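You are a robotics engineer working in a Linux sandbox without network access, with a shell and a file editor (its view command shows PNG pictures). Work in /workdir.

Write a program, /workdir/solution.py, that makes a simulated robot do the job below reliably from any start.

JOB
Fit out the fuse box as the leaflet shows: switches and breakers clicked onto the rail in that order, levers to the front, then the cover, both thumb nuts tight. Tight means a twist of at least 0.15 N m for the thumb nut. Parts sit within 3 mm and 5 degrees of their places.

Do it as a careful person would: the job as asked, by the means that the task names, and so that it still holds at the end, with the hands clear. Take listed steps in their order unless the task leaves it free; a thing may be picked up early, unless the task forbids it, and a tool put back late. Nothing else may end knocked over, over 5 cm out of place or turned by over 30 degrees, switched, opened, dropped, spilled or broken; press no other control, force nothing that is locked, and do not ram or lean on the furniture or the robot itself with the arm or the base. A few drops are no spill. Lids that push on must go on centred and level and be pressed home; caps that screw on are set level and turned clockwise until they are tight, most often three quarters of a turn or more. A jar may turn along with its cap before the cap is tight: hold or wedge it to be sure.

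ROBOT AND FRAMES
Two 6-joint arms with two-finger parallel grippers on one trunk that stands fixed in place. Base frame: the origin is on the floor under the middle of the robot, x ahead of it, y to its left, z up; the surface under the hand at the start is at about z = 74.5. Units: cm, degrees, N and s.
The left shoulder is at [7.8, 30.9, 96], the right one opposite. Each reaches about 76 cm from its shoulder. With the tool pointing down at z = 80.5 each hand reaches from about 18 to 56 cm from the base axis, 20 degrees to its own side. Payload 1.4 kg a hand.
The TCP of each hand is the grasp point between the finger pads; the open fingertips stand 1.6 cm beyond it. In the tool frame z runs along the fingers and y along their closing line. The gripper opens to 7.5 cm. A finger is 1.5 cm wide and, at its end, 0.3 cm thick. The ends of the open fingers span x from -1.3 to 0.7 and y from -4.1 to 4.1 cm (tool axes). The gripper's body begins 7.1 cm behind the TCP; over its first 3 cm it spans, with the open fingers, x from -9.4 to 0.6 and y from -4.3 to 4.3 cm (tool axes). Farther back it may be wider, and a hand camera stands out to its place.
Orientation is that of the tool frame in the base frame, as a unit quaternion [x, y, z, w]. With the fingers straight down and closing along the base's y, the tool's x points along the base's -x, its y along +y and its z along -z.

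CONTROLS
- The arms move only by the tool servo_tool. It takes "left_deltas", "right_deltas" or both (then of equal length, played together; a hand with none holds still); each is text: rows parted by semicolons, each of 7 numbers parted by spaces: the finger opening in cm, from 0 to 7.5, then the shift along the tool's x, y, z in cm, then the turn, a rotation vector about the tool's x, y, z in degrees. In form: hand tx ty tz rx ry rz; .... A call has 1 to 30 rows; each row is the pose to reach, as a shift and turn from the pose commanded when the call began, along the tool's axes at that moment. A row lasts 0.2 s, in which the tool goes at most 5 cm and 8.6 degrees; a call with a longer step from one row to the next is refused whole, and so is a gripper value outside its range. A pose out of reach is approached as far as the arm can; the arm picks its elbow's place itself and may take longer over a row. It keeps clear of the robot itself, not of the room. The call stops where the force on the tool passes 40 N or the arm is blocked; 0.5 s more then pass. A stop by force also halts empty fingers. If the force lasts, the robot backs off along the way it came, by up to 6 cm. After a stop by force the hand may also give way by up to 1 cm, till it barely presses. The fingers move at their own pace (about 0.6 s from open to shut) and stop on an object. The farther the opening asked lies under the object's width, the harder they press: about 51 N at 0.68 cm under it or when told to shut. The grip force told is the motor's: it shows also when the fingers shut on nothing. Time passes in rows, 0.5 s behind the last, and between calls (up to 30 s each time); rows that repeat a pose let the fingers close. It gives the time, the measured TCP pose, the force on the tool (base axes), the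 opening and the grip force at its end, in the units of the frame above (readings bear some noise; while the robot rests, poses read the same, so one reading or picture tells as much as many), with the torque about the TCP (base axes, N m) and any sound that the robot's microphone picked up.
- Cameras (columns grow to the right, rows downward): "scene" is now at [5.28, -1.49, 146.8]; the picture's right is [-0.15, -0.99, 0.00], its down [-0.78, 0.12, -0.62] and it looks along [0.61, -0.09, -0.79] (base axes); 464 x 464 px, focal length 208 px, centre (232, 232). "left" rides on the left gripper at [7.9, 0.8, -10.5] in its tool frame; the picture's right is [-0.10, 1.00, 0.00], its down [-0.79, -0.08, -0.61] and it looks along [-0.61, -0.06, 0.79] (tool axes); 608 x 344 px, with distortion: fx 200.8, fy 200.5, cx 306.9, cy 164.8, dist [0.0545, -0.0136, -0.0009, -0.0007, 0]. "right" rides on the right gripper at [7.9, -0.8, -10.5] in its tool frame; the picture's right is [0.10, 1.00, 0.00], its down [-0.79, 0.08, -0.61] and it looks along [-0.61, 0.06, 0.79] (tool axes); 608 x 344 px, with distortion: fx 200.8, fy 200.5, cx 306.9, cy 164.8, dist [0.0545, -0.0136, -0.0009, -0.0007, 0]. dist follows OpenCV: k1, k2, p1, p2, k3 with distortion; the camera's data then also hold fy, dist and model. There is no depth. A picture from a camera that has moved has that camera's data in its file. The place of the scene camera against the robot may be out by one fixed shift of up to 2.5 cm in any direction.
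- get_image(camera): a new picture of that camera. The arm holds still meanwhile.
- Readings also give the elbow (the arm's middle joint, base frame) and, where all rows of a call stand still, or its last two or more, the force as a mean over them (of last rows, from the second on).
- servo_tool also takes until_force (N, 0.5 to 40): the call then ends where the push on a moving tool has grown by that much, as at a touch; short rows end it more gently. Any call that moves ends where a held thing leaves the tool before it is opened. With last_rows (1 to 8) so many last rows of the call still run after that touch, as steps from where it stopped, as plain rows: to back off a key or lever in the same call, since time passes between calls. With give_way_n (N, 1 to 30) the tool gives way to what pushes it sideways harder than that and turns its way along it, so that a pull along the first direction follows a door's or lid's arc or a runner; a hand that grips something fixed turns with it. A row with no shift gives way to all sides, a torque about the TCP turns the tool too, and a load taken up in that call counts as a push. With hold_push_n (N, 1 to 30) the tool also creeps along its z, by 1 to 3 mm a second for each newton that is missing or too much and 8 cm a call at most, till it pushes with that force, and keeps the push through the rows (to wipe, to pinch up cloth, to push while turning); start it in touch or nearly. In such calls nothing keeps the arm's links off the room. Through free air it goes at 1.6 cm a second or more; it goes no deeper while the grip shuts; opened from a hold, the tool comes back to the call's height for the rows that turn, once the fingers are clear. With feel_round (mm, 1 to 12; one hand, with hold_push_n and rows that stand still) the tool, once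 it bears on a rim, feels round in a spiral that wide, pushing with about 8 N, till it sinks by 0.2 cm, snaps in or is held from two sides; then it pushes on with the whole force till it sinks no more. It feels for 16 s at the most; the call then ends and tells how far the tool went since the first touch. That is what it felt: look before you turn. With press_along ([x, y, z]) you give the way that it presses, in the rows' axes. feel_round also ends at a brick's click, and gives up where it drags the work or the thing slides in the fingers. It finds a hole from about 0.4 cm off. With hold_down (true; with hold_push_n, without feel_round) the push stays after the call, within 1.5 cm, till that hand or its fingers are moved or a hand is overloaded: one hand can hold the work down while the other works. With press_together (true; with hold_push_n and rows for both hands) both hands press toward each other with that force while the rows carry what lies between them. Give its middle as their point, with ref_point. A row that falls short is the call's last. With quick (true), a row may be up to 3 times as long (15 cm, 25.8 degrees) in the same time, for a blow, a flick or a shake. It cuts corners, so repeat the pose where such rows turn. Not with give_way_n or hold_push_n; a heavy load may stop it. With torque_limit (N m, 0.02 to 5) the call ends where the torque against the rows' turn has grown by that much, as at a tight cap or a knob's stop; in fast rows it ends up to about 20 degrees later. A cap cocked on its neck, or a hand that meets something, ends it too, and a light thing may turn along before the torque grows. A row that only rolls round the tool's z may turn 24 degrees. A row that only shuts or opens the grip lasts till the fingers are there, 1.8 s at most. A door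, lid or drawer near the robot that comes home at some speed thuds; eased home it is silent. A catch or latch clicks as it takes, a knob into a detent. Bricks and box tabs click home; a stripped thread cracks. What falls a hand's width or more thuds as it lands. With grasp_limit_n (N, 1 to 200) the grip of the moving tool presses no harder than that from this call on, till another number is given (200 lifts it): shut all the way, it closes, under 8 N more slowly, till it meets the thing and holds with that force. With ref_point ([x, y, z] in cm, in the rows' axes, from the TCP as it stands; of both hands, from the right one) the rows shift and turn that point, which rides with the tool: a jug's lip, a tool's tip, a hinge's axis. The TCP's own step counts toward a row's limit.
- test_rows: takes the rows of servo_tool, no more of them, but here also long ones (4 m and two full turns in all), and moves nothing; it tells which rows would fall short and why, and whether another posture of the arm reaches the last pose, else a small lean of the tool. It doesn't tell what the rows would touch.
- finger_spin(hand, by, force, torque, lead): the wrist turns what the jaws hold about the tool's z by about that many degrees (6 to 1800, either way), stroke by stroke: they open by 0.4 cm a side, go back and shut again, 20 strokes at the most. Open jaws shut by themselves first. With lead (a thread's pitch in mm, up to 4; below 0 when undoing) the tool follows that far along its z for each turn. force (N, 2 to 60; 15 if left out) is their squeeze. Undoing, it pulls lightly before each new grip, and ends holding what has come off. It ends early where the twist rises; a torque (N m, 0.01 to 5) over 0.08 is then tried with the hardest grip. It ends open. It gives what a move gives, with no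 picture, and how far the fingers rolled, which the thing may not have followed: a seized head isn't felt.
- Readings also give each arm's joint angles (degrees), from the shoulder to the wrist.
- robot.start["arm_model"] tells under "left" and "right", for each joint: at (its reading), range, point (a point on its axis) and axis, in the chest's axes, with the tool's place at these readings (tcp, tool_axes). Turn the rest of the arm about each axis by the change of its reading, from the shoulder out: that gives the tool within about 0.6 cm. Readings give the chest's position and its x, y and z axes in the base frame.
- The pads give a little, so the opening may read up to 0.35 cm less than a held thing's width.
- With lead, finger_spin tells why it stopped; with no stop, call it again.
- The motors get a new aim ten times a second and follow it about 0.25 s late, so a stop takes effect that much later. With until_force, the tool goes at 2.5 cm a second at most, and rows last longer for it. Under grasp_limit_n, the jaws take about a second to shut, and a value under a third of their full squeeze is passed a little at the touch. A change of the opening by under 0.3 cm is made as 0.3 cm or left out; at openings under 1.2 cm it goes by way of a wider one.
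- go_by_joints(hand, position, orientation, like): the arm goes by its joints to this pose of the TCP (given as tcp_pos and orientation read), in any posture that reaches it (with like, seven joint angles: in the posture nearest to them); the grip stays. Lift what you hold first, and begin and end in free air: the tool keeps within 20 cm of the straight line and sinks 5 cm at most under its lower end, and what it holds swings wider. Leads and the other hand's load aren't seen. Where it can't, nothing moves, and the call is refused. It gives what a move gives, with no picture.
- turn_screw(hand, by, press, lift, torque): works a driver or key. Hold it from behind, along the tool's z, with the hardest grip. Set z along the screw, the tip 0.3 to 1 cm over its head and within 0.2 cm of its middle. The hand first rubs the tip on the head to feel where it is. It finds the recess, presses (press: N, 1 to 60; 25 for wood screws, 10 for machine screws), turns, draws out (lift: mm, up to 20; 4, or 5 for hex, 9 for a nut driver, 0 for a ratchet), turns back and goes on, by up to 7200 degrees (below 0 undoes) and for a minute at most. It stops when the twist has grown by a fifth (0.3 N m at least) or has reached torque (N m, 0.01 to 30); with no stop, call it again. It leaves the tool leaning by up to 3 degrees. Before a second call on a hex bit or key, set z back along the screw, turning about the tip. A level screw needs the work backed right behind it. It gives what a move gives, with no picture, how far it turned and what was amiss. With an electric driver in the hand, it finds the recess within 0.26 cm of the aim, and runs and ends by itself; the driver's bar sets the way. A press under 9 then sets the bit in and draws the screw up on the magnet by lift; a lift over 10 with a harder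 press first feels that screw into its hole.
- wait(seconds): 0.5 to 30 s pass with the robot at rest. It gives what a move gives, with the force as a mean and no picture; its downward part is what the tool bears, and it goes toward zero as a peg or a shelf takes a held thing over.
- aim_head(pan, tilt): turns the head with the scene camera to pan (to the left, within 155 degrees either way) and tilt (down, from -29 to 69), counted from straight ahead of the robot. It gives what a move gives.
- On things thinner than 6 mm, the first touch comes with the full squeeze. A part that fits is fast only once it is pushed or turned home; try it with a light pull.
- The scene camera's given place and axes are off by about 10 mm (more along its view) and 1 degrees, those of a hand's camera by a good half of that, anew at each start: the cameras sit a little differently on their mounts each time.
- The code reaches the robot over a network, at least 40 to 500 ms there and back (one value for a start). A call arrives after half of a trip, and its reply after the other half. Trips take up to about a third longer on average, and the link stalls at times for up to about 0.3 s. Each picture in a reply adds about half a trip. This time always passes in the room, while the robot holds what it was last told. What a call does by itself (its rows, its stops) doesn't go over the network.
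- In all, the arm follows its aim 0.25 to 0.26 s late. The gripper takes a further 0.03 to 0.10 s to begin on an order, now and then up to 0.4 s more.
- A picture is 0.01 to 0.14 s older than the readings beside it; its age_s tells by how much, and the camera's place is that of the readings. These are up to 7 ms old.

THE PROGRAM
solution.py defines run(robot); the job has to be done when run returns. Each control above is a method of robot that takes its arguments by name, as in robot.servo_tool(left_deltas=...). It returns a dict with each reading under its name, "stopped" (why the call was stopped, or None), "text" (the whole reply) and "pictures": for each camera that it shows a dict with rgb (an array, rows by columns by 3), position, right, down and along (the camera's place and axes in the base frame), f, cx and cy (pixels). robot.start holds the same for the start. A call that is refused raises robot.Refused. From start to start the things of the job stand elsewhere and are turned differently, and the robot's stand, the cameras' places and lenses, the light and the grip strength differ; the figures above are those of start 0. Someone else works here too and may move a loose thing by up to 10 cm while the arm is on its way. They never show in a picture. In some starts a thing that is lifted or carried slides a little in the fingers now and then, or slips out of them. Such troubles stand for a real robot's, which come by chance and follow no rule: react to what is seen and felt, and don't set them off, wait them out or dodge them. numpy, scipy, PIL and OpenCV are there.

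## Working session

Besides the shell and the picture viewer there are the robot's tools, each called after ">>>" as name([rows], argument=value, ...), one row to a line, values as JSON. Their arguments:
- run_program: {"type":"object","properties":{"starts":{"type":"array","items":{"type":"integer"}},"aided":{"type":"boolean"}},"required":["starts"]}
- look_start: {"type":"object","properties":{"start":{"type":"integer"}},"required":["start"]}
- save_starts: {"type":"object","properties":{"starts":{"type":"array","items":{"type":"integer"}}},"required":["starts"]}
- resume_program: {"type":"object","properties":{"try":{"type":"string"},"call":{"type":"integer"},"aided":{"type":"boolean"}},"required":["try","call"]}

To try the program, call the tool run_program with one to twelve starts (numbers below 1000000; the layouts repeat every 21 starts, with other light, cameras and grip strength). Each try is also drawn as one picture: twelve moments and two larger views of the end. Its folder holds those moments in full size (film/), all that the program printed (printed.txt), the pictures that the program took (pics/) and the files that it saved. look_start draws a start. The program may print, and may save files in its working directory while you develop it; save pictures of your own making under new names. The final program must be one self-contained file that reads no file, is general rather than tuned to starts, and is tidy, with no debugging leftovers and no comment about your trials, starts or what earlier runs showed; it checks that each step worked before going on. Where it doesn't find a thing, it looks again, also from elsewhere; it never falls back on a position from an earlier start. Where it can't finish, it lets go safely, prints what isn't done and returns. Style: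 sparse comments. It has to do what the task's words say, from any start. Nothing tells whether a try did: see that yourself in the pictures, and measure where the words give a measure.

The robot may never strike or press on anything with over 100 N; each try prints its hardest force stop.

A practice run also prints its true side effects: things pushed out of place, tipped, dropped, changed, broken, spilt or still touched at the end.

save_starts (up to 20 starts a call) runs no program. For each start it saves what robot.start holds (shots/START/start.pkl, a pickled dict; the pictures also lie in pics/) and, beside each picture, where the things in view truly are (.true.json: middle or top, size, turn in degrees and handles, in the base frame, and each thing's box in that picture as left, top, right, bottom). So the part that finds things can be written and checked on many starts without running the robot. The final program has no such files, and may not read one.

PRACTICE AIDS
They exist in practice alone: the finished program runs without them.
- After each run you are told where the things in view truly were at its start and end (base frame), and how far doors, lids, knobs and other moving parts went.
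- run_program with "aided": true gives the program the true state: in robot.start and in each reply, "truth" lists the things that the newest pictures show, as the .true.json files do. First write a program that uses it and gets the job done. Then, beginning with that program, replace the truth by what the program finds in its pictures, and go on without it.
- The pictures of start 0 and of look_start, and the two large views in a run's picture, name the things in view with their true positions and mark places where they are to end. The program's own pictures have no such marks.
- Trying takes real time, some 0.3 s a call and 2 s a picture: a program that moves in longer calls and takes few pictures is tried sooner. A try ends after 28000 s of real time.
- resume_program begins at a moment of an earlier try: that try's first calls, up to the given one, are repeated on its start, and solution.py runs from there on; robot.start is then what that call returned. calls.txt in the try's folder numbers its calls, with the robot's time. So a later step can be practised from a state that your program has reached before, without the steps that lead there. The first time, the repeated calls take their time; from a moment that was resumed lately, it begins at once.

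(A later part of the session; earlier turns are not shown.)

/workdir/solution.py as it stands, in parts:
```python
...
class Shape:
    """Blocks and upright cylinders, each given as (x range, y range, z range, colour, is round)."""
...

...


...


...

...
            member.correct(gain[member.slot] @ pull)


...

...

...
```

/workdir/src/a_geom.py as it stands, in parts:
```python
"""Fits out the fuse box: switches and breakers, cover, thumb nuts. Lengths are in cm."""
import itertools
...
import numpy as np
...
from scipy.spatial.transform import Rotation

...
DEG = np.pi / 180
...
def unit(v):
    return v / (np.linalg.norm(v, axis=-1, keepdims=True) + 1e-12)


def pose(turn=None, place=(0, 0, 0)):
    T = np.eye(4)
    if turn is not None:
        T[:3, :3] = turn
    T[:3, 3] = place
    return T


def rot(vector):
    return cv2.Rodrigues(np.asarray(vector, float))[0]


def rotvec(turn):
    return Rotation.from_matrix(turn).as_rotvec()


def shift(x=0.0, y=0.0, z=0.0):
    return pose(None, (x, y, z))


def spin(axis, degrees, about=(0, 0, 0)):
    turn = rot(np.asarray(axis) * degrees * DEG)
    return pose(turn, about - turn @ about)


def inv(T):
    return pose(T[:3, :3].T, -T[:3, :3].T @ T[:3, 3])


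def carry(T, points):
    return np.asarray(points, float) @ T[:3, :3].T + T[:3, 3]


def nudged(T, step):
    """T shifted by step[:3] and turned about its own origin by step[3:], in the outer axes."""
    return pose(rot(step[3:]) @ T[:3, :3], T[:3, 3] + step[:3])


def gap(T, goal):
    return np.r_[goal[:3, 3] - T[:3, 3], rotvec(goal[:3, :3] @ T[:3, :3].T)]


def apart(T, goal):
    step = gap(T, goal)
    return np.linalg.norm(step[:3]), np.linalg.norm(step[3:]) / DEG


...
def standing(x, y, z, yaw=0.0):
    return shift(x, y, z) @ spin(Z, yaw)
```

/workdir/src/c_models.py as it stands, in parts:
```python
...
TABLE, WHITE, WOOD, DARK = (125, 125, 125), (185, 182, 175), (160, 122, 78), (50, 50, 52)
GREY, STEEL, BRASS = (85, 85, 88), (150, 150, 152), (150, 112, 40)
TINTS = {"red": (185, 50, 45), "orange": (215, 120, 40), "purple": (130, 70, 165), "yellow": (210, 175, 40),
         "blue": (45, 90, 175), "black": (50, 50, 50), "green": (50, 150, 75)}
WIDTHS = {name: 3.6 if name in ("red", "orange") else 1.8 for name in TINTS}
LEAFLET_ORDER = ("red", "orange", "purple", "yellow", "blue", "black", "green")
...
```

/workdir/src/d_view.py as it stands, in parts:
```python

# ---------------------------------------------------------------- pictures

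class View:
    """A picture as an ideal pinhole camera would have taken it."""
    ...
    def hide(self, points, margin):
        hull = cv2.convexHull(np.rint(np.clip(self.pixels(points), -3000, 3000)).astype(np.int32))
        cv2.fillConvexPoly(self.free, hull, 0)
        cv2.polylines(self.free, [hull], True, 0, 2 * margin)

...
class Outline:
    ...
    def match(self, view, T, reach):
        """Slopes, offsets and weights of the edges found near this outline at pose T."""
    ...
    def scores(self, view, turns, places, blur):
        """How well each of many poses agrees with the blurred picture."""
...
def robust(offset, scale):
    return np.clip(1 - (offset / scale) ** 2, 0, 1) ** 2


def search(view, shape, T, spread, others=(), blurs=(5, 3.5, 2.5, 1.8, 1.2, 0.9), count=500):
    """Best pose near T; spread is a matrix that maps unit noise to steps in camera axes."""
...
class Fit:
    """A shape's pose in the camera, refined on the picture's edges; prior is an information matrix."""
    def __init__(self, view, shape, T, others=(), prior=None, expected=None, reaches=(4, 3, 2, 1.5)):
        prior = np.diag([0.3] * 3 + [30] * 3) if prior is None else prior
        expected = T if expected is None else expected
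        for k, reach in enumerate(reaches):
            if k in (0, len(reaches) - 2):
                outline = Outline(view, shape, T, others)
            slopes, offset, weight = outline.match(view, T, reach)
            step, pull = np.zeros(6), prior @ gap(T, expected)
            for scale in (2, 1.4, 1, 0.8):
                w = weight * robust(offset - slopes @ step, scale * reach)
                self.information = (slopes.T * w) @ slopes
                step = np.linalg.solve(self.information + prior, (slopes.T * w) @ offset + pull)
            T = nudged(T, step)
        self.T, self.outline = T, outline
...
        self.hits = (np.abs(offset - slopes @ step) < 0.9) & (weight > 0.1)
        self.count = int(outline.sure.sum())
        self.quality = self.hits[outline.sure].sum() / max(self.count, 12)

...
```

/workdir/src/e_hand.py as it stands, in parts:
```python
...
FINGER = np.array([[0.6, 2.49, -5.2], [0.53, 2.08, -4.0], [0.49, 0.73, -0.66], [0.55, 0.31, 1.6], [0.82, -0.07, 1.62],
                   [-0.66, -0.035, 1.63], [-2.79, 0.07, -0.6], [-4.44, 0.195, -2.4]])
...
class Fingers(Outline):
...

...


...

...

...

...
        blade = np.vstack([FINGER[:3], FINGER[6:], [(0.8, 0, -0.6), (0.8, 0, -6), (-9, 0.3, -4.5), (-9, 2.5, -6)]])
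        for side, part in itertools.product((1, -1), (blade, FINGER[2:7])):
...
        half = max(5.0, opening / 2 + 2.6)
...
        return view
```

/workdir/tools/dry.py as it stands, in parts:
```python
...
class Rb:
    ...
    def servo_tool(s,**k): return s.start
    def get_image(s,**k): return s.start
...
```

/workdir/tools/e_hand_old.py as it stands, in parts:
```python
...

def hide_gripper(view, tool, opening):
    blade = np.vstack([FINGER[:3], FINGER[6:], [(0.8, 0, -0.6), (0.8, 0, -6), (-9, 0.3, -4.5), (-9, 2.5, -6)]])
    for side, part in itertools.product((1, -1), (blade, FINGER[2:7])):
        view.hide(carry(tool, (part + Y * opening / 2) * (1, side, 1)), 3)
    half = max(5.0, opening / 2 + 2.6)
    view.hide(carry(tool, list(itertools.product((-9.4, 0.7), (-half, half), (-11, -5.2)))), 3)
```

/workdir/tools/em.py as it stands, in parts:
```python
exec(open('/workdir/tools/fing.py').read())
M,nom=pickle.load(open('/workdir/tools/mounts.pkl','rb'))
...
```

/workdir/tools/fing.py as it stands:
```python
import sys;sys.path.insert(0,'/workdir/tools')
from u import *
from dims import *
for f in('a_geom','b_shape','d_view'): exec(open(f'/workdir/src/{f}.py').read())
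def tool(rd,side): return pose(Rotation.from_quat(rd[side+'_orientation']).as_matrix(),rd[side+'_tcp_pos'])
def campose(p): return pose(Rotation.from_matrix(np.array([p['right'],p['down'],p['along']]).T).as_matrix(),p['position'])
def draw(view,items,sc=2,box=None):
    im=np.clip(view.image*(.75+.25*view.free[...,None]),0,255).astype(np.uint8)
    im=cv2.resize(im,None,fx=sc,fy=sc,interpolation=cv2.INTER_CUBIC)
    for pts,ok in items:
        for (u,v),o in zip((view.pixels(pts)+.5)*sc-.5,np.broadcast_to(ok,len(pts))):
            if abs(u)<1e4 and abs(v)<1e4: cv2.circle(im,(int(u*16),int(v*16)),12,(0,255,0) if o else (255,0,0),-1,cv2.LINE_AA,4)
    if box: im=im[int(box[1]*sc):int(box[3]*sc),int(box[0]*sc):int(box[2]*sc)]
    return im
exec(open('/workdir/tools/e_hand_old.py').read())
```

```bash
cd /workdir; cat >> src/c_models.py <<'E'

SHOULDER, NOSE, HALF_NOSE, GROOVE = 4.85, 6.45, 2.25, 0.5
RAIL_TOP, RIM, STUD_TOP, STUD_Y = 2.52, 7.1, 8.5, 11.8
PLATE, BAR_X, BAR_TOP = 0.3, 4.47, 1.9
NUT_TOP, NUT_HUB, NUT_RADIUS, HUB_RADIUS = 2.9, 1.7, 1.2, 0.75


def span(half, middle=0.0):
    return middle - half, middle + half


def disc(x, y, radius, heights, colour):
    return span(radius, x), span(radius, y), heights, colour, True


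def slot_y(name):
    before = sum(WIDTHS[other] for other in LEAFLET_ORDER[:LEAFLET_ORDER.index(name)])
    return sum(WIDTHS.values()) / 2 - before - WIDTHS[name] / 2


def box_shape():
    solids = [(span(9), span(15), (0, 1.5), WOOD), (span(7.2), span(13.2), (1.5, 1.8), WHITE),
              (span(1.75), span(9.5), (RAIL_TOP - 0.04, RAIL_TOP), STEEL)]
    solids += [(span(0.25), span(0.6, 2.5 * k), span(0.01, RAIL_TOP), DARK) for k in range(-3, 4)]
    for k, tint in ((1, (30, 90, 45)), (-1, (27, 54, 105))):
        solids += [(span(0.15, 7.35 * k), span(13.5), (1.5, RIM), WHITE),
                   (span(7.2), span(0.15, 13.35 * k), (1.5, RIM), WHITE),
                   (span(2.07), (8.18 * k, 8.95 * k), (RAIL_TOP, 4.5), GREY),
                   disc(0, STUD_Y * k, 0.7, (1.8, RIM), WHITE), disc(0, STUD_Y * k, 0.24, (RIM, STUD_TOP), STEEL),
                   ((5.8, 7), (k, 9 * k), (1.8, 2.6), tint), ((6.1, 6.8), (1.4 * k, 8.7 * k), (2.6, 3.1), BRASS)]
    return Shape(solids)


def cover_shape():
    plate, face = (0, PLATE), span(0.01, PLATE)
    solids = [(span(0.6, BAR_X), span(5.95), (PLATE, BAR_TOP), GREY), (span(0.6, -6), span(4.5), face, (200, 180, 70))]
    solids += [((-3.48, -2.9), span(WIDTHS[name] / 2 - 0.11, slot_y(name)), face, TINTS[name]) for name in TINTS]
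    for k in (1, -1):
        solids += [((2.34 * k, 7.5 * k), span(13.5), plate, WHITE), (span(2.34), (8.23 * k, 13.5 * k), plate, WHITE),
                   disc(0, STUD_Y * k, 0.3, face, DARK)]
    return Shape(solids)


def breaker_shape(name):
    half = WIDTHS[name] / 2 - 0.02
    solids = [(span(4.1), span(half), (GROOVE, SHOULDER), WHITE), (span(HALF_NOSE), span(half), (SHOULDER, NOSE), WHITE),
              ((-1.46, -0.72), span(half - 0.2), (NOSE, 7.2), TINTS[name]),
              ((0.96, 2.12), span(half - 0.12), span(0.01, NOSE), TINTS[name])]
    for k in (1, -1):
        solids.append(((1.8 * k, 4.1 * k), span(half), (0, GROOVE), WHITE))
        solids += [disc(3.2 * k, y, 0.3, span(0.01, SHOULDER), DARK) for y in ((-0.9, 0.9) if half > 1 else (0,))]
    return Shape(solids)


def nut_shape():
    return Shape([disc(0, 0, NUT_RADIUS, (NUT_HUB, NUT_TOP), (35, 35, 35)),
                  disc(0, 0, HUB_RADIUS, (0, NUT_HUB), (35, 35, 35))], spacing=0.2)


def breaker_board_shape():
    return Shape([(span(11), span(11), (0, 0.7), WOOD)]
                 + [(span(1.72, x), span(10.5), (0.7, 1.6), WOOD) for x in (-5.8, 5.8)])


def cover_board_shape():
    return Shape([(span(10), span(14.5), (0, 0.9), WOOD)])
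E
cat > src/f_belief.py <<'E'


# ---------------------------------------------------------------- what is known, and how well

def spreads(x, y, z, roll, pitch, yaw):
    return np.diag([x, y, z, roll * DEG, pitch * DEG, yaw * DEG]) ** 2


def both(turn):
    return np.kron(np.eye(2), turn)


def lever(offset):
    """Maps a step of a body about one point to its step about another, offset from the first."""
    return np.block([[np.eye(3), np.cross(np.eye(3), offset).T], [np.zeros((3, 3)), np.eye(3)]])


class Belief:
    """A Kalman filter over the things' poses and the errors of the arms' readings."""

    def __init__(self):
        self.members, self.cov = [], np.zeros((0, 0))

    def reset(self, member, cov):
        if member not in self.members:
            member.slot = slice(len(self.cov), len(self.cov) + len(cov))
            self.members.append(member)
            self.cov = np.pad(self.cov, (0, len(cov)))
        self.fade(member.slot, 0, cov)

    def fade(self, slot, kept, noise):
        self.cov[slot] *= kept
        self.cov[:, slot] *= kept
        self.cov[slot, slot] += noise

    def slopes(self, *parts):
        rows = np.zeros((6, len(self.cov)))
        for member, block in parts:
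            rows[:, member.slot] = block
        return rows

    def update(self, rows, offset, information):
        gain = self.cov @ rows.T @ np.linalg.solve(np.eye(6) + information @ rows @ self.cov @ rows.T, information)
        self.cov = self.cov - gain @ rows @ self.cov
        self.cov = (self.cov + self.cov.T) / 2
        for member in self.members:
            member.correct(gain[member.slot] @ offset)


class Thing:
    """T is its pose in the base frame or, while an arm holds it, in that arm's tool frame."""

    def __init__(self, name, shape):
        self.name, self.shape, self.T, self.holder = name, shape, None, None

    def correct(self, step):
        if self.T is not None:
            self.T = nudged(self.T, step)

    @property
    def place(self):
        return self.holder.tool @ self.T if self.holder else self.T
E
cat > src/g_arm.py <<'E'


# ---------------------------------------------------------------- arms

UPPER_ARM, FOREARM, ELBOW_BEND = 26.4, 25.224, 13.76
WRIST = np.array([-4.4, 0, -16.63])
JOINT_RANGES = np.array([[-100, 100], [-40, 118], [20, 160], [-88, 88], [-88, 88], [-118, 118]])
DOWN = pose(np.diag([-1.0, 1, -1]))


class Linkage:
    """Kinematics of one arm, with angles in degrees, counted alike on both sides."""

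    def __init__(self, base):
        self.base = np.asarray(base, float)

    def frames(self, q):
        """The tool's pose, and a point and the axis of each joint."""
        links = ((self.base, Z, q[0]), (2 * X, Y, q[1]), (UPPER_ARM * Z, Y, q[2] - ELBOW_BEND),
                 (FOREARM * Z, Y, q[3] + ELBOW_BEND), ((-3.95, 0, 7.4), -X, q[4]), ((0, 0, 0), -Z, q[5]))
        T, points, axes = np.eye(4), [], []
        for offset, axis, angle in links:
            T = T @ shift(*offset) @ spin(axis, angle)
            points.append(T[:3, 3])
            axes.append(T[:3, :3] @ axis)
        return T @ shift(*-WRIST), np.array(points), np.array(axes)

    def joints(self, T):
        """Joint angles for one or many tool poses; beyond reach the elbow's angle goes on falling."""
        x, z = T[..., :3, 0], T[..., :3, 2]
        wrist = T[..., :3, 3] + T[..., :3, :3] @ WRIST - self.base
        out = unit(wrist * (1, 1, 0))
        pitch = np.arctan2((z * out).sum(-1), z[..., 2]) % (2 * np.pi)
        sin, cos = np.sin(pitch), np.cos(pitch)
        r, h = (wrist * out).sum(-1) - 2 - 7.4 * sin + 3.95 * cos, wrist[..., 2] - 7.4 * cos - 3.95 * sin
        stretch = (r ** 2 + h ** 2 - UPPER_ARM ** 2 - FOREARM ** 2) / (2 * UPPER_ARM * FOREARM)
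        bend = np.arccos(np.clip(stretch, -1, 1))
        lift = np.arctan2(r, h) - np.arctan2(FOREARM * np.sin(bend), UPPER_ARM + FOREARM * np.cos(bend))
        elbow = bend + ELBOW_BEND * DEG
        hinge = sin[..., None] * Z - cos[..., None] * out
        twist = np.arctan2((np.cross(hinge, x) * z).sum(-1), -(hinge * x).sum(-1))
        return np.stack([np.arctan2(out[..., 1], out[..., 0]), lift, elbow - np.maximum(stretch - 1, 0),
                         pitch - lift - elbow, np.arcsin((z * np.cross(Z, out)).sum(-1)), twist], -1) / DEG

    def margin(self, T):
        q = self.joints(T)
        return np.minimum(q - JOINT_RANGES[:, 0], JOINT_RANGES[:, 1] - q).min(-1)

    def leaned(self, T, margin=4):
        """T with the fingers swung outward as far as it takes to reach it."""
        side = unit(np.cross(T[:3, 3] + T[:3, :3] @ WRIST - self.base, Z))
        tries = np.array([pose(rot(side * lean * DEG) @ T[:3, :3], T[:3, 3]) for lean in range(60)])
        return tries[np.argmax(np.minimum(self.margin(tries), margin))]

    def error_slopes(self, T):
        """How joint offsets (degrees) and sag under weight move the tool."""
        tool, points, axes = self.frames(self.joints(T))
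        slopes = np.r_[np.cross(axes, tool[:3, 3] - points).T, axes.T] * DEG
        weights = ((1.5, points[1:3].mean(0), 1), (1, points[2:4].mean(0), 2), (0.5, points[4], 3),
                   (1, carry(tool, (-4, 0, -10)), 5))
        load = [sum(mass * np.cross(Z, at - points[j]) @ axes[j] for mass, at, link in weights if link >= j)
                for j in range(1, 5)]
        return np.c_[slopes, slopes[:, 1:5] * load / (80, 50, 10, 10)]


class Arm:
    ERRORS = np.diag([0.6, 1.2, 1.2, 3, 2.5, 3] + [0.7] * 4 + [0.5] * 3 + [0.1] * 3 + [0.4 * DEG] * 3) ** 2
    PLAY = spreads(0.08, 0.08, 0.06, 0.2, 0.2, 0.2)

    def __init__(self, robot, side, belief):
        self.robot, self.side, self.belief, self.held = robot, side, belief, None
        points = robot.start["arm_model"][side]["point"]
        self.links = Linkage(np.r_[points[0][:2], points[1][2]] + robot.start["chest position"])
        self.home_slopes = self.links.error_slopes(shift(*self.links.base + (30, 0, -6)) @ DOWN)
        self.home_slopes[3:] = 0
        self.errors = np.zeros(len(self.ERRORS) + 6)
        belief.reset(self, block_diag(self.ERRORS, self.PLAY))
        self.read = np.eye(4)
        self.note(robot.start)
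        self.command, self.opening = self.read, 7.5
        self.camera = HandCamera(robot.start["pictures"][side], self.read, self.width)

    def note(self, reply):
        read = pose(Rotation.from_quat(reply[self.side + "_orientation"]).as_matrix(), reply[self.side + "_tcp_pos"])
        distance, angle = apart(self.read, read)
        kept = np.exp(-0.1 - distance / 8 - angle / 30)
        self.errors[-6:] *= kept
        self.belief.fade(slice(self.slot.stop - 6, self.slot.stop), kept, (1 - kept ** 2) * self.PLAY)
        self.reply, self.read = reply, read
        self.width, self.force = reply[self.side + "_grip_width"], np.array(reply[self.side + "_force"])

    def correct(self, step):
        self.errors += step

    def slopes(self, read):
        return np.c_[self.links.error_slopes(read) - self.home_slopes, np.eye(6, 3), both(read[:3, :3]), np.eye(6)]

    @property
    def tool(self):
        """Where the tool truly is."""
        return nudged(self.read, self.slopes(self.read) @ self.errors)

    def reading_for(self, tool):
        read = tool
        for _ in range(3):
            read = nudged(tool, -self.slopes(read) @ self.errors)
        return read

    def play(self, commands, opening=None, **options):
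        """Sends poses as rows; tells whether they all ran."""
        self.opening = self.opening if opening is None else opening
        for first in range(0, len(commands), 30):
            rows = [inv(self.command) @ T for T in commands[first:first + 30]]
            text = "; ".join(" ".join(f"{value:.4f}" for value in (self.opening, *T[:3, 3], *rotvec(T[:3, :3]) / DEG))
                             for T in rows)
            self.note(self.robot.servo_tool(**{self.side + "_deltas": text}, **options))
            if self.reply["stopped"] or "as far as the arm can" in self.reply["text"]:
                self.command = self.read
                return False
            self.command = self.command @ rows[-1]
        return True

    def steps(self, commands, pace=4.0):
        rows = [self.command]
        for goal in commands:
            distance, angle = apart(rows[-1], goal)
            count = int(max(distance / pace, angle / min(8.0, 3 * pace))) + 1
            rows += [nudged(rows[-1], gap(rows[-1], goal) * k / count) for k in range(1, count + 1)]
        return rows[1:]

    def move(self, *tools, pace=4.0, rest=0, **options):
        rows = self.steps([self.reading_for(tool) for tool in tools], pace)
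        return self.play(rows + rows[-1:] * rest, **options)

    def step(self, change, pace=1.0, rest=0, **options):
        rows = self.steps([nudged(self.command, change)], pace)
        return self.play(rows + rows[-1:] * rest, **options)

    def settle(self, tool, within=0.06, tries=5, pace=1.0):
        for _ in range(tries):
            distance, angle = apart(self.tool, tool)
            if distance < within and angle < 8 * within:
                break
            self.step(gap(self.read, self.reading_for(tool)), pace)

    def fingers(self, opening, **options):
        self.play([self.command] * 2, opening, **options)
E
python3 - <<'E'
s=open('/workdir/src/e_hand.py').read()
s=s[:s.index('def hide_gripper')]+'''def camera_pose(picture):
    axes = np.array([picture["right"], picture["down"], picture["along"]]).T
    return pose(Rotation.from_matrix(axes).as_matrix(), picture["position"])


class HandCamera:
    """Finds from the fingers' outlines where the tool lies in the camera's frame."""
    PRIOR = np.diag(1 / np.array([0.4, 0.4, 0.7] + [0.6 * DEG] * 3) ** 2)

    def __init__(self, picture, read, opening):
        self.nominal = self.tool = inv(camera_pose(picture)) @ read
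        self.samples = []
        self.calibrate(picture, opening)

    def calibrate(self, picture, opening):
        self.samples.append((View(picture), Fingers(opening)))
        random, T = np.random.default_rng(0), self.nominal.copy()
        for blur, width in ((4, 0.6), (2.5, 0.25), (1.5, 0.1)):
            places = T[:3, 3] + width * random.normal(size=(1500, 3)) * (1, 1, 1.5)
            turns = np.tile(T[:3, :3], (len(places), 1, 1))
            T[:3, 3] = places[np.argmax(sum(fingers.scores(view, turns, places, blur) for view, fingers in self.samples))]
        for reach in (4, 3, 3, 2, 2, 1.5, 1.5):
            slopes, offset, weight = map(np.concatenate, zip(*(f.match(view, T, reach) for view, f in self.samples)))
            weighted = slopes.T * weight * robust(offset, 1.2 * reach) * 4 / np.sqrt(len(self.samples))
            T = nudged(T, np.linalg.solve(weighted @ slopes + self.PRIOR,
                                          weighted @ offset + self.PRIOR @ gap(T, self.nominal)))
        self.tool = T

    def view(self, picture, opening):
        view = View(picture)
        blade = np.vstack([FINGER[:3], FINGER[6:], [(0.8, 0, -0.6), (0.8, 0, -6), (-9, 0.3, -4.5), (-9, 2.5, -6)]])
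        for side, part in itertools.product((1, -1), (blade, FINGER[2:7])):
            view.hide(carry(self.tool, (part + Y * opening / 2) * (1, side, 1)), 3)
        half = max(5.0, opening / 2 + 2.6)
        view.hide(carry(self.tool, list(itertools.product((-9.4, 0.7), (-half, half), (-11, -5.2)))), 3)
        return view
'''
import shutil;shutil.copy('/workdir/src/e_hand.py','/workdir/tools/e_hand_old.py')
open('/workdir/src/e_hand.py','w').write(s)
f=open('/workdir/tools/fing.py').read().replace('src/e_hand.py','tools/e_hand_old.py');open('/workdir/tools/fing.py','w').write(f)
a=open('/workdir/src/a_geom.py').read().replace('from scipy.spatial','from scipy.linalg import block_diag\nfrom scipy.spatial');open('/workdir/src/a_geom.py','w').write(a)
E
cat > src/h_see.py <<'E'


# ---------------------------------------------------------------- looking

class Bench:
    """The things on the table, as far as they have been seen."""

    def __init__(self, robot):
        self.robot, self.belief = robot, Belief()
        self.left, self.right = (Arm(robot, side, self.belief) for side in ("left", "right"))
        self.box, self.cover = Thing("fuse box", box_shape()), Thing("cover", cover_shape())
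        self.rack, self.tray = Thing("breaker board", breaker_board_shape()), Thing("cover board", cover_board_shape())
        self.breakers = [Thing(name, breaker_shape(name)) for name in LEAFLET_ORDER]
        self.nuts = [Thing("thumb nut", nut_shape()) for _ in range(2)]
        self.things = [self.box, self.cover, self.rack, self.tray] + self.breakers + self.nuts

    def put(self, thing, T, cov, holder=None):
        thing.T, thing.holder = T, holder
        self.belief.reset(thing, cov)

    def known(self, *but):
        return [thing for thing in self.things if thing.T is not None and thing not in but]

    def picture(self, arm):
        picture = self.robot.get_image(camera=arm.side)["pictures"][arm.side]
        if not arm.held and arm.width > 4 and len(arm.camera.samples) < 4:
            arm.camera.calibrate(picture, arm.width)
        return arm.camera.view(picture, arm.width)

    def track(self, arm, view, thing):
        camera = arm.camera.tool @ inv(arm.tool)
        expected = camera @ thing.place
        if thing.holder:
            rows = self.belief.slopes((thing, both(arm.camera.tool[:3, :3])))
        else:
            moved = lever(thing.T[:3, 3] - arm.tool[:3, 3]) @ arm.slopes(arm.read)
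            rows = both(camera[:3, :3]) @ self.belief.slopes((thing, np.eye(6)), (arm, -moved))
        cov = rows @ self.belief.cov @ rows.T + spreads(0.02, 0.02, 0.02, 0.1, 0.1, 0.1)
        others = [(other.shape, camera @ other.place) for other in self.known(thing)]
        T = search(view, thing.shape, expected, np.linalg.cholesky(cov), others)
        fit = Fit(view, thing.shape, T, others, np.linalg.inv(cov), expected)
        if fit.quality > 0.55:
            self.belief.update(rows, fit.pull(expected), fit.information)
        return fit

    def look(self, arm, *things):
        view = self.picture(arm)
        return [self.track(arm, view, thing) for thing in things]
E
python3 - <<'E'
p='/workdir/src/d_view.py';s=open(p).read()
s=s.replace('''        self.T, self.outline = T, outline
''','''        self.T, self.outline = T, outline
        self.rest = (slopes.T * w) @ (offset - slopes @ step)
''')+'''
    def pull(self, expected):
        """The edges' pull on a pose, to go with the information matrix."""
        return self.information @ gap(expected, self.T) + self.rest
'''
open(p,'w').write(s)
p='/workdir/src/f_belief.py';s=open(p).read()
s=s.replace('''    def update(self, rows, offset, information):
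        gain = self.cov @ rows.T @ np.linalg.solve(np.eye(6) + information @ rows @ self.cov @ rows.T, information)
        self.cov = self.cov - gain @ rows @ self.cov
''','''    def update(self, rows, pull, information):
        gain = self.cov @ rows.T @ np.linalg.inv(np.eye(6) + information @ (rows @ self.cov @ rows.T + MODEL_ERROR))
        self.cov = self.cov - gain @ information @ rows @ self.cov
''').replace('gain[member.slot] @ offset','gain[member.slot] @ pull').replace('''def both(turn):''','''MODEL_ERROR = spreads(0.02, 0.02, 0.02, 0.1, 0.1, 0.1)


def both(turn):''')
open(p,'w').write(s)
E
cat > exp/lib.py <<'E'


import pickle, time, traceback
np.set_printoptions(precision=2, suppress=True, linewidth=200)
LOG, NOTES = [], []
def note(*a):
    NOTES.append(f'[{len(LOG)}] ' + ' '.join(str(np.round(x, 2)) if isinstance(x, (float, np.floating)) else str(x) for x in a))
def show(T): return np.r_[T[:3, 3], rotvec(T[:3, :3]) / DEG]
def showgap(a, b): g = gap(a, b); return np.r_[g[:3], g[3:] / DEG]
def ori(x, y, z, yaw=0, lean=0, roll=0): return standing(x, y, z, yaw) @ spin(Y, -lean) @ spin(X, roll) @ DOWN
class Spy:
    def __init__(s, robot): s._r = robot; s.start = robot.start; s.Refused = robot.Refused; s.truth = {}; s.eat(robot.start)
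    def eat(s, r):
        n = 0
        for t in r.get('truth') or []:
            k = t['name']
            if k == 'thumb nut': k += str(n); n += 1
            s.truth[k] = t
    def __getattr__(s, k):
        def call(**kw):
            r = getattr(s._r, k)(**kw); s.eat(r)
            LOG.append(dict(tag=k, kw=kw, r=r))
            txt = ' | '.join(l for l in r['text'].split('\n') if l.split(':')[0] not in r or l.startswith('sound'))
            side = kw.get('hand') or ('left' if 'left_deltas' in kw else 'right')
            if k == 'get_image': note('pic', kw['camera'])
            else: note(k[:5], side[0], 't=%.1f' % r['clock'], r[side + '_tcp_pos'], 'F', r[side + '_force'], 'g', r[side + '_grip_width'], r[side + '_grasp_force'], {a: b for a, b in kw.items() if 'deltas' not in a} or '', r['stopped'] or '', txt[:300])
            return r
        return call
def true_pose(robot, name):
    for k, t in robot.truth.items():
        if k == name or k.split()[0] == name or (name == 'cover' and k == 'fuse box cover'):
            if name == 'cover' and k == 'cover board': continue
            return standing(t['centre'][0], t['centre'][1], t['foot_top_z'][0], t['yaw'] + 90)
_track = Bench.track
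def track(self, arm, view, thing, *a, **k):
    t0 = time.process_time(); before = inv(arm.tool) @ thing.place
    fit = _track(self, arm, view, thing, *a, **k)
    LOG[-1].setdefault('fits', []).append((thing.name, fit.T, carry(fit.T, fit.outline.points), fit.hits, fit.outline.sure))
    LOG[-1].update(mount=arm.camera.tool, tool=arm.tool, read=arm.read, width=arm.width, world=[(t.name, t.place) for t in self.known()])
    note('   fit', thing.name, 'q', fit.quality, fit.count, 'at', show(thing.place), 'chg', showgap(before, inv(arm.tool) @ thing.place), '%.1fs' % (time.process_time() - t0))
    return fit
Bench.track = track
_play = Arm.play
def play(self, *a, **k):
    ok = _play(self, *a, **k); LOG[-1].update(cmd=self.command, read=self.read, side=self.side)
    NOTES[-1] += ' lag' + str(showgap(self.read, self.command))
    return ok
Arm.play = play
def run(robot):
    try: main(Spy(robot))
    except Exception: note(traceback.format_exc()); print(traceback.format_exc()[-900:])
    finally:
        pickle.dump(dict(start=robot.start, log=LOG), open('log.pkl', 'wb')); open('notes.txt', 'w').write('\n'.join(NOTES))
def seed(b, robot):
    for t in b.things:
        T = true_pose(robot, t.name + (str(b.nuts.index(t)) if t in b.nuts else ''))
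        if T is not None: b.put(t, T, spreads(.3, .3, .03, .1, .1, 1))
def mv(x=0, y=0, z=0): return np.array([x, y, z, 0, 0, 0.])
E
cat > exp/e4.py <<'E'
def main(robot):
    b = Bench(robot); L, R = b.left, b.right
    seed(b, robot); b.put(b.box, standing(49, -7.5, 74.5), spreads(.3, .3, .02, .05, .05, 1))
    L.move(ori(26, 38, 92)); b.look(L, b.rack, *b.breakers)
    L.move(ori(36, 8, 92, -30, 5)); b.look(L, b.box)
    L.move(ori(30, 36, 93, 0, 0)); b.look(L, b.rack, *b.breakers)
    R.move(ori(26, -10, 92)); b.look(R, b.box)
    B = b.box.T
    R.move(B @ ori(-12, 0, 14, 0, 0)); b.look(R, b.box)
    B = b.box.T
    R.move(B @ ori(-5.6, 0, 11, 0, 0), pace=2); R.move(B @ ori(-5.6, 0, 6.8, 0, 0), pace=1); b.look(R, b.box)
    for k in range(3): R.step(mv(x=-3), pace=.5, rest=2)
    R.step(mv(x=1.5)); R.step(mv(z=6))
    R.move(ori(24, -12, 93)); b.put(b.box, B @ shift(-8), spreads(1, 1, .02, .05, .05, 3)); b.look(R, b.box); note(robot.truth['fuse box'])
    R.move(ori(22, -40, 95))
    for br in (b.breakers[2], b.breakers[3]):
        G = ori(0, -.2, SHOULDER + 1.85, -90)
        L.move(L.links.leaned(shift(z=9) @ br.T @ G), opening=7.5)
        L.move(shift(z=3.5) @ br.T @ G, pace=2); b.look(L, b.rack, br)
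        L.settle(shift(z=2) @ br.T @ G); b.look(L, b.rack, br)
        L.settle(br.T @ G); b.look(L, b.rack, br)
        L.fingers(0); b.put(br, inv(L.tool) @ br.T, spreads(.1, .1, .1, 1, 2, 1), L); L.held = br
        b.look(L, br, b.rack)
        L.step(mv(z=2), pace=.5); b.look(L, br, b.rack)
        L.move(L.links.leaned(shift(z=9) @ L.tool), pace=2)
        goal = lambda h: b.box.T @ shift(0, slot_y(br.name) - (.0 if br.name == 'purple' else .05), RAIL_TOP - GROOVE + h) @ inv(br.T)
        L.move(L.links.leaned(goal(9.5)))
        for h in (8, 3, 1, 1):
            g = goal(h); note('margin', L.links.margin(L.reading_for(g)))
            if h == 8: L.move(L.links.leaned(g))
            else: L.settle(g)
            b.belief.fade(br.slot, 1, spreads(.03, .01, .03, .1, .5, .1)); b.look(L, br, b.box); note('rel', show(inv(b.box.T) @ br.place), robot.truth[br.name + ' breaker'])
        L.settle(goal(.8))
        for k in range(9):
            L.step(mv(z=-.3), rest=2); note('rel', show(inv(b.box.T) @ br.place))
            if k % 3 == 2: b.belief.fade(br.slot, 1, spreads(.03, .01, .1, .1, .5, .1)); b.look(L, br, b.box); note('rel', show(inv(b.box.T) @ br.place), robot.truth[br.name + ' breaker'])
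            if L.force[2] > 30: break
        L.move(L.tool)
        L.fingers(6); b.put(br, br.place, spreads(.1, .1, .1, 1, 1, 1)); L.held = None
        L.move(L.links.leaned(shift(z=4) @ L.tool), pace=1); b.look(L, b.box, br); note('rel', show(inv(b.box.T) @ br.place), robot.truth[br.name + ' breaker'], robot.truth['fuse box'])
        L.move(L.links.leaned(shift(z=5) @ L.tool))
E
cat > tools/b.sh <<'E'
#!/bin/bash
cd /workdir; cat src/[a-z]_*.py exp/lib.py exp/$1.py > solution.py; python3 -m pyflakes solution.py 2>/dev/null; python3 -c "import ast;ast.parse(open('solution.py').read())"
E
chmod +x tools/b.sh; tools/b.sh e4; python3 - <<'E'
exec(open('/workdir/solution.py').read())
d=pickle.load(open('/workdir/shots/15/start.pkl','rb'))
class Rb: start=d
b=Bench(Rb)
for a in(b.left,b.right):
    q=a.links.joints(a.read);print(q,d[a.side+'_joint angles'],showgap(a.read,a.links.frames(q)[0]),showgap(a.camera.nominal,a.camera.tool))
q=np.array([20,30,70,20,35,-70.]);print(b.left.links.joints(b.left.links.frames(q)[0]))
print([b.left.links.margin(ori(41,y,z,-90)) for y in(-1.2,-7.5,-9.3) for z in(83,86,92)])
M,nom=pickle.load(open('/workdir/tools/mounts.pkl','rb'));print(showgap(M[15,'left'],b.left.camera.tool),showgap(M[15,'right'],b.right.camera.tool))
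E
```

```text
[ 40.64  -4.32 110.84  73.36   0.5  -40.64] [-40.6, 4.2, 0.0, 102.4, 73.2, 90.5, -40.6] [-0. -0.  0. -0. -0. -0.] [ 0.11  0.37 -0.26 -0.13  0.1  -0.01]
[-25.98  -3.48 110.8   72.68  -0.77  26.09] [-26.0, 5.1, 0.0, 102.1, 72.7, 90.8, -26.1] [-0.  0.  0.  0. -0.  0.] [-0.2   0.01 -1.73  0.6   0.14  0.18]
[ 20.  30.  70.  20.  35. -70.]
[np.float64(26.96528045019783), np.float64(21.32145200729839), np.float64(8.36170756849404), np.float64(14.288013820503622), np.float64(7.229217960542655), np.float64(-10.645839534487394), np.float64(6.54985598219973), np.float64(-7.736693607230048), np.float64(-16.53867369021426)]
[ 0.   -0.   -0.02  0.01 -0.01 -0.  ] [-0.   -0.   -0.01  0.02  0.01 -0.  ]
```

```bash
cd /workdir; sed -i 's/((-3.95, 0, 7.4), -X, q\[4\])/(7.4 * Z, -X, q[4])/; s/ - 2 - 7.4 \* sin + 3.95 \* cos, wrist\[..., 2\] - 7.4 \* cos - 3.95 \* sin/ - 2 - 7.4 * sin, wrist[..., 2] - 7.4 * cos/' src/g_arm.py; tools/b.sh e4; python3 - <<'E'
exec(open('/workdir/solution.py').read())
d=pickle.load(open('/workdir/shots/15/start.pkl','rb'))
class Rb: start=d
b=Bench(Rb)
for a in(b.left,b.right):
    q=a.links.joints(a.read);print(q,d[a.side+'_joint angles'],showgap(a.read,a.links.frames(q)[0]))
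print(np.array([[b.left.links.margin(ori(41,y,z,-90,l)) for y in(-1.2,-7.5,-9.3) for z in(83,86,92)] for l in (0,10,20)]))
E
```

```text
[ 40.64   4.26 102.24  73.38   0.5  -40.64] [-40.6, 4.2, 0.0, 102.4, 73.2, 90.5, -40.6] [-0. -0.  0. -0.  0. -0.]
[-25.98   5.1  102.1   72.81  -0.77  26.09] [-26.0, 5.1, 0.0, 102.1, 72.7, 90.8, -26.1] [-0.  0.  0.  0. -0.  0.]
[[ 16.94  10.49 -10.95 -15.78 -19.02 -27.82 -22.17 -25.41 -34.21]
 [ 30.87  25.08  11.3   15.41   2.63 -14.59  -7.94 -11.29 -20.33]
 [ 43.    37.34  24.76  35.82  29.87  14.66  31.31  25.49  -6.61]]
```

```bash
cd /workdir; sed -i 's/G = ori(0, -.2, SHOULDER + 1.85, -90)/G = ori(0, -.1, SHOULDER + 1.95, -90, 18)/' exp/e4.py; tools/b.sh e4
```

```text
(no output)
```

>>> run_program(starts=[15], aided=true)

```text
start 15: the program ran to its end; ended at 173 s after 147 calls; force stops 0; side effects: none; picture: runs/007_start15/film.png
truly, at the start (base frame, cm): fuse box cover middle [48.5, -40.5, 77.5], turned -90.0 degrees; red main switch middle [54.3, 31.0, 79.3], turned -90.0 degrees; orange safety switch middle [54.3, 46.0, 79.3], turned -90.0 degrees; purple breaker middle [42.7, 35.5, 79.3], turned -90.0 degrees; yellow breaker middle [42.7, 47.0, 79.3], turned -90.0 degrees; blue breaker middle [54.3, 38.5, 79.3], turned -90.0 degrees; black breaker middle [42.7, 30.0, 79.3], turned -90.0 degrees; green breaker middle [42.7, 41.3, 79.3], turned -90.0 degrees; thumb nut middle [38.0, -35.5, 76.8], turned -90.0 degrees; thumb nut middle [38.0, -45.5, 76.8], turned -90.0 degrees; cover board middle [46.5, -40.5, 75.5], turned -90.0 degrees; breaker board middle [48.5, 38.5, 75.3], turned -90.0 degrees
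truly, at the end (base frame, cm): fuse box cover middle [48.5, -40.5, 77.5], turned -90.0 degrees; red main switch middle [54.3, 31.0, 79.3], turned -90.0 degrees; orange safety switch middle [54.3, 46.0, 79.3], turned -90.0 degrees; purple breaker middle [45.4, -6.9, 80.4], turned -93.0 degrees; yellow breaker middle [40.8, 46.2, 79.5], turned -87.0 degrees; blue breaker middle [54.3, 38.5, 79.3], turned -90.0 degrees; black breaker middle [42.7, 30.0, 79.3], turned -90.0 degrees; green breaker middle [42.7, 41.3, 79.3], turned -90.0 degrees; thumb nut middle [38.0, -35.5, 76.8], turned -90.0 degrees; thumb nut middle [38.0, -45.5, 76.8], turned -90.0 degrees; fuse box middle [46.1, -7.4, 78.8], turned -92.0 degrees; fuse box leaflet middle [72.2, -11.5, 87.8], turned -88.0 degrees; cover board middle [46.5, -40.5, 75.5], turned -90.0 degrees
truly, parts that move: vice handle turns from 0 (shut) to 4900 (open) degrees: 0 at the start, 0 to 0 on the way, 0 at the end; vice jaw slides from -2 (shut) to 55 (open) mm: -2 at the start, -2 to -2 on the way, -2 at the end
```

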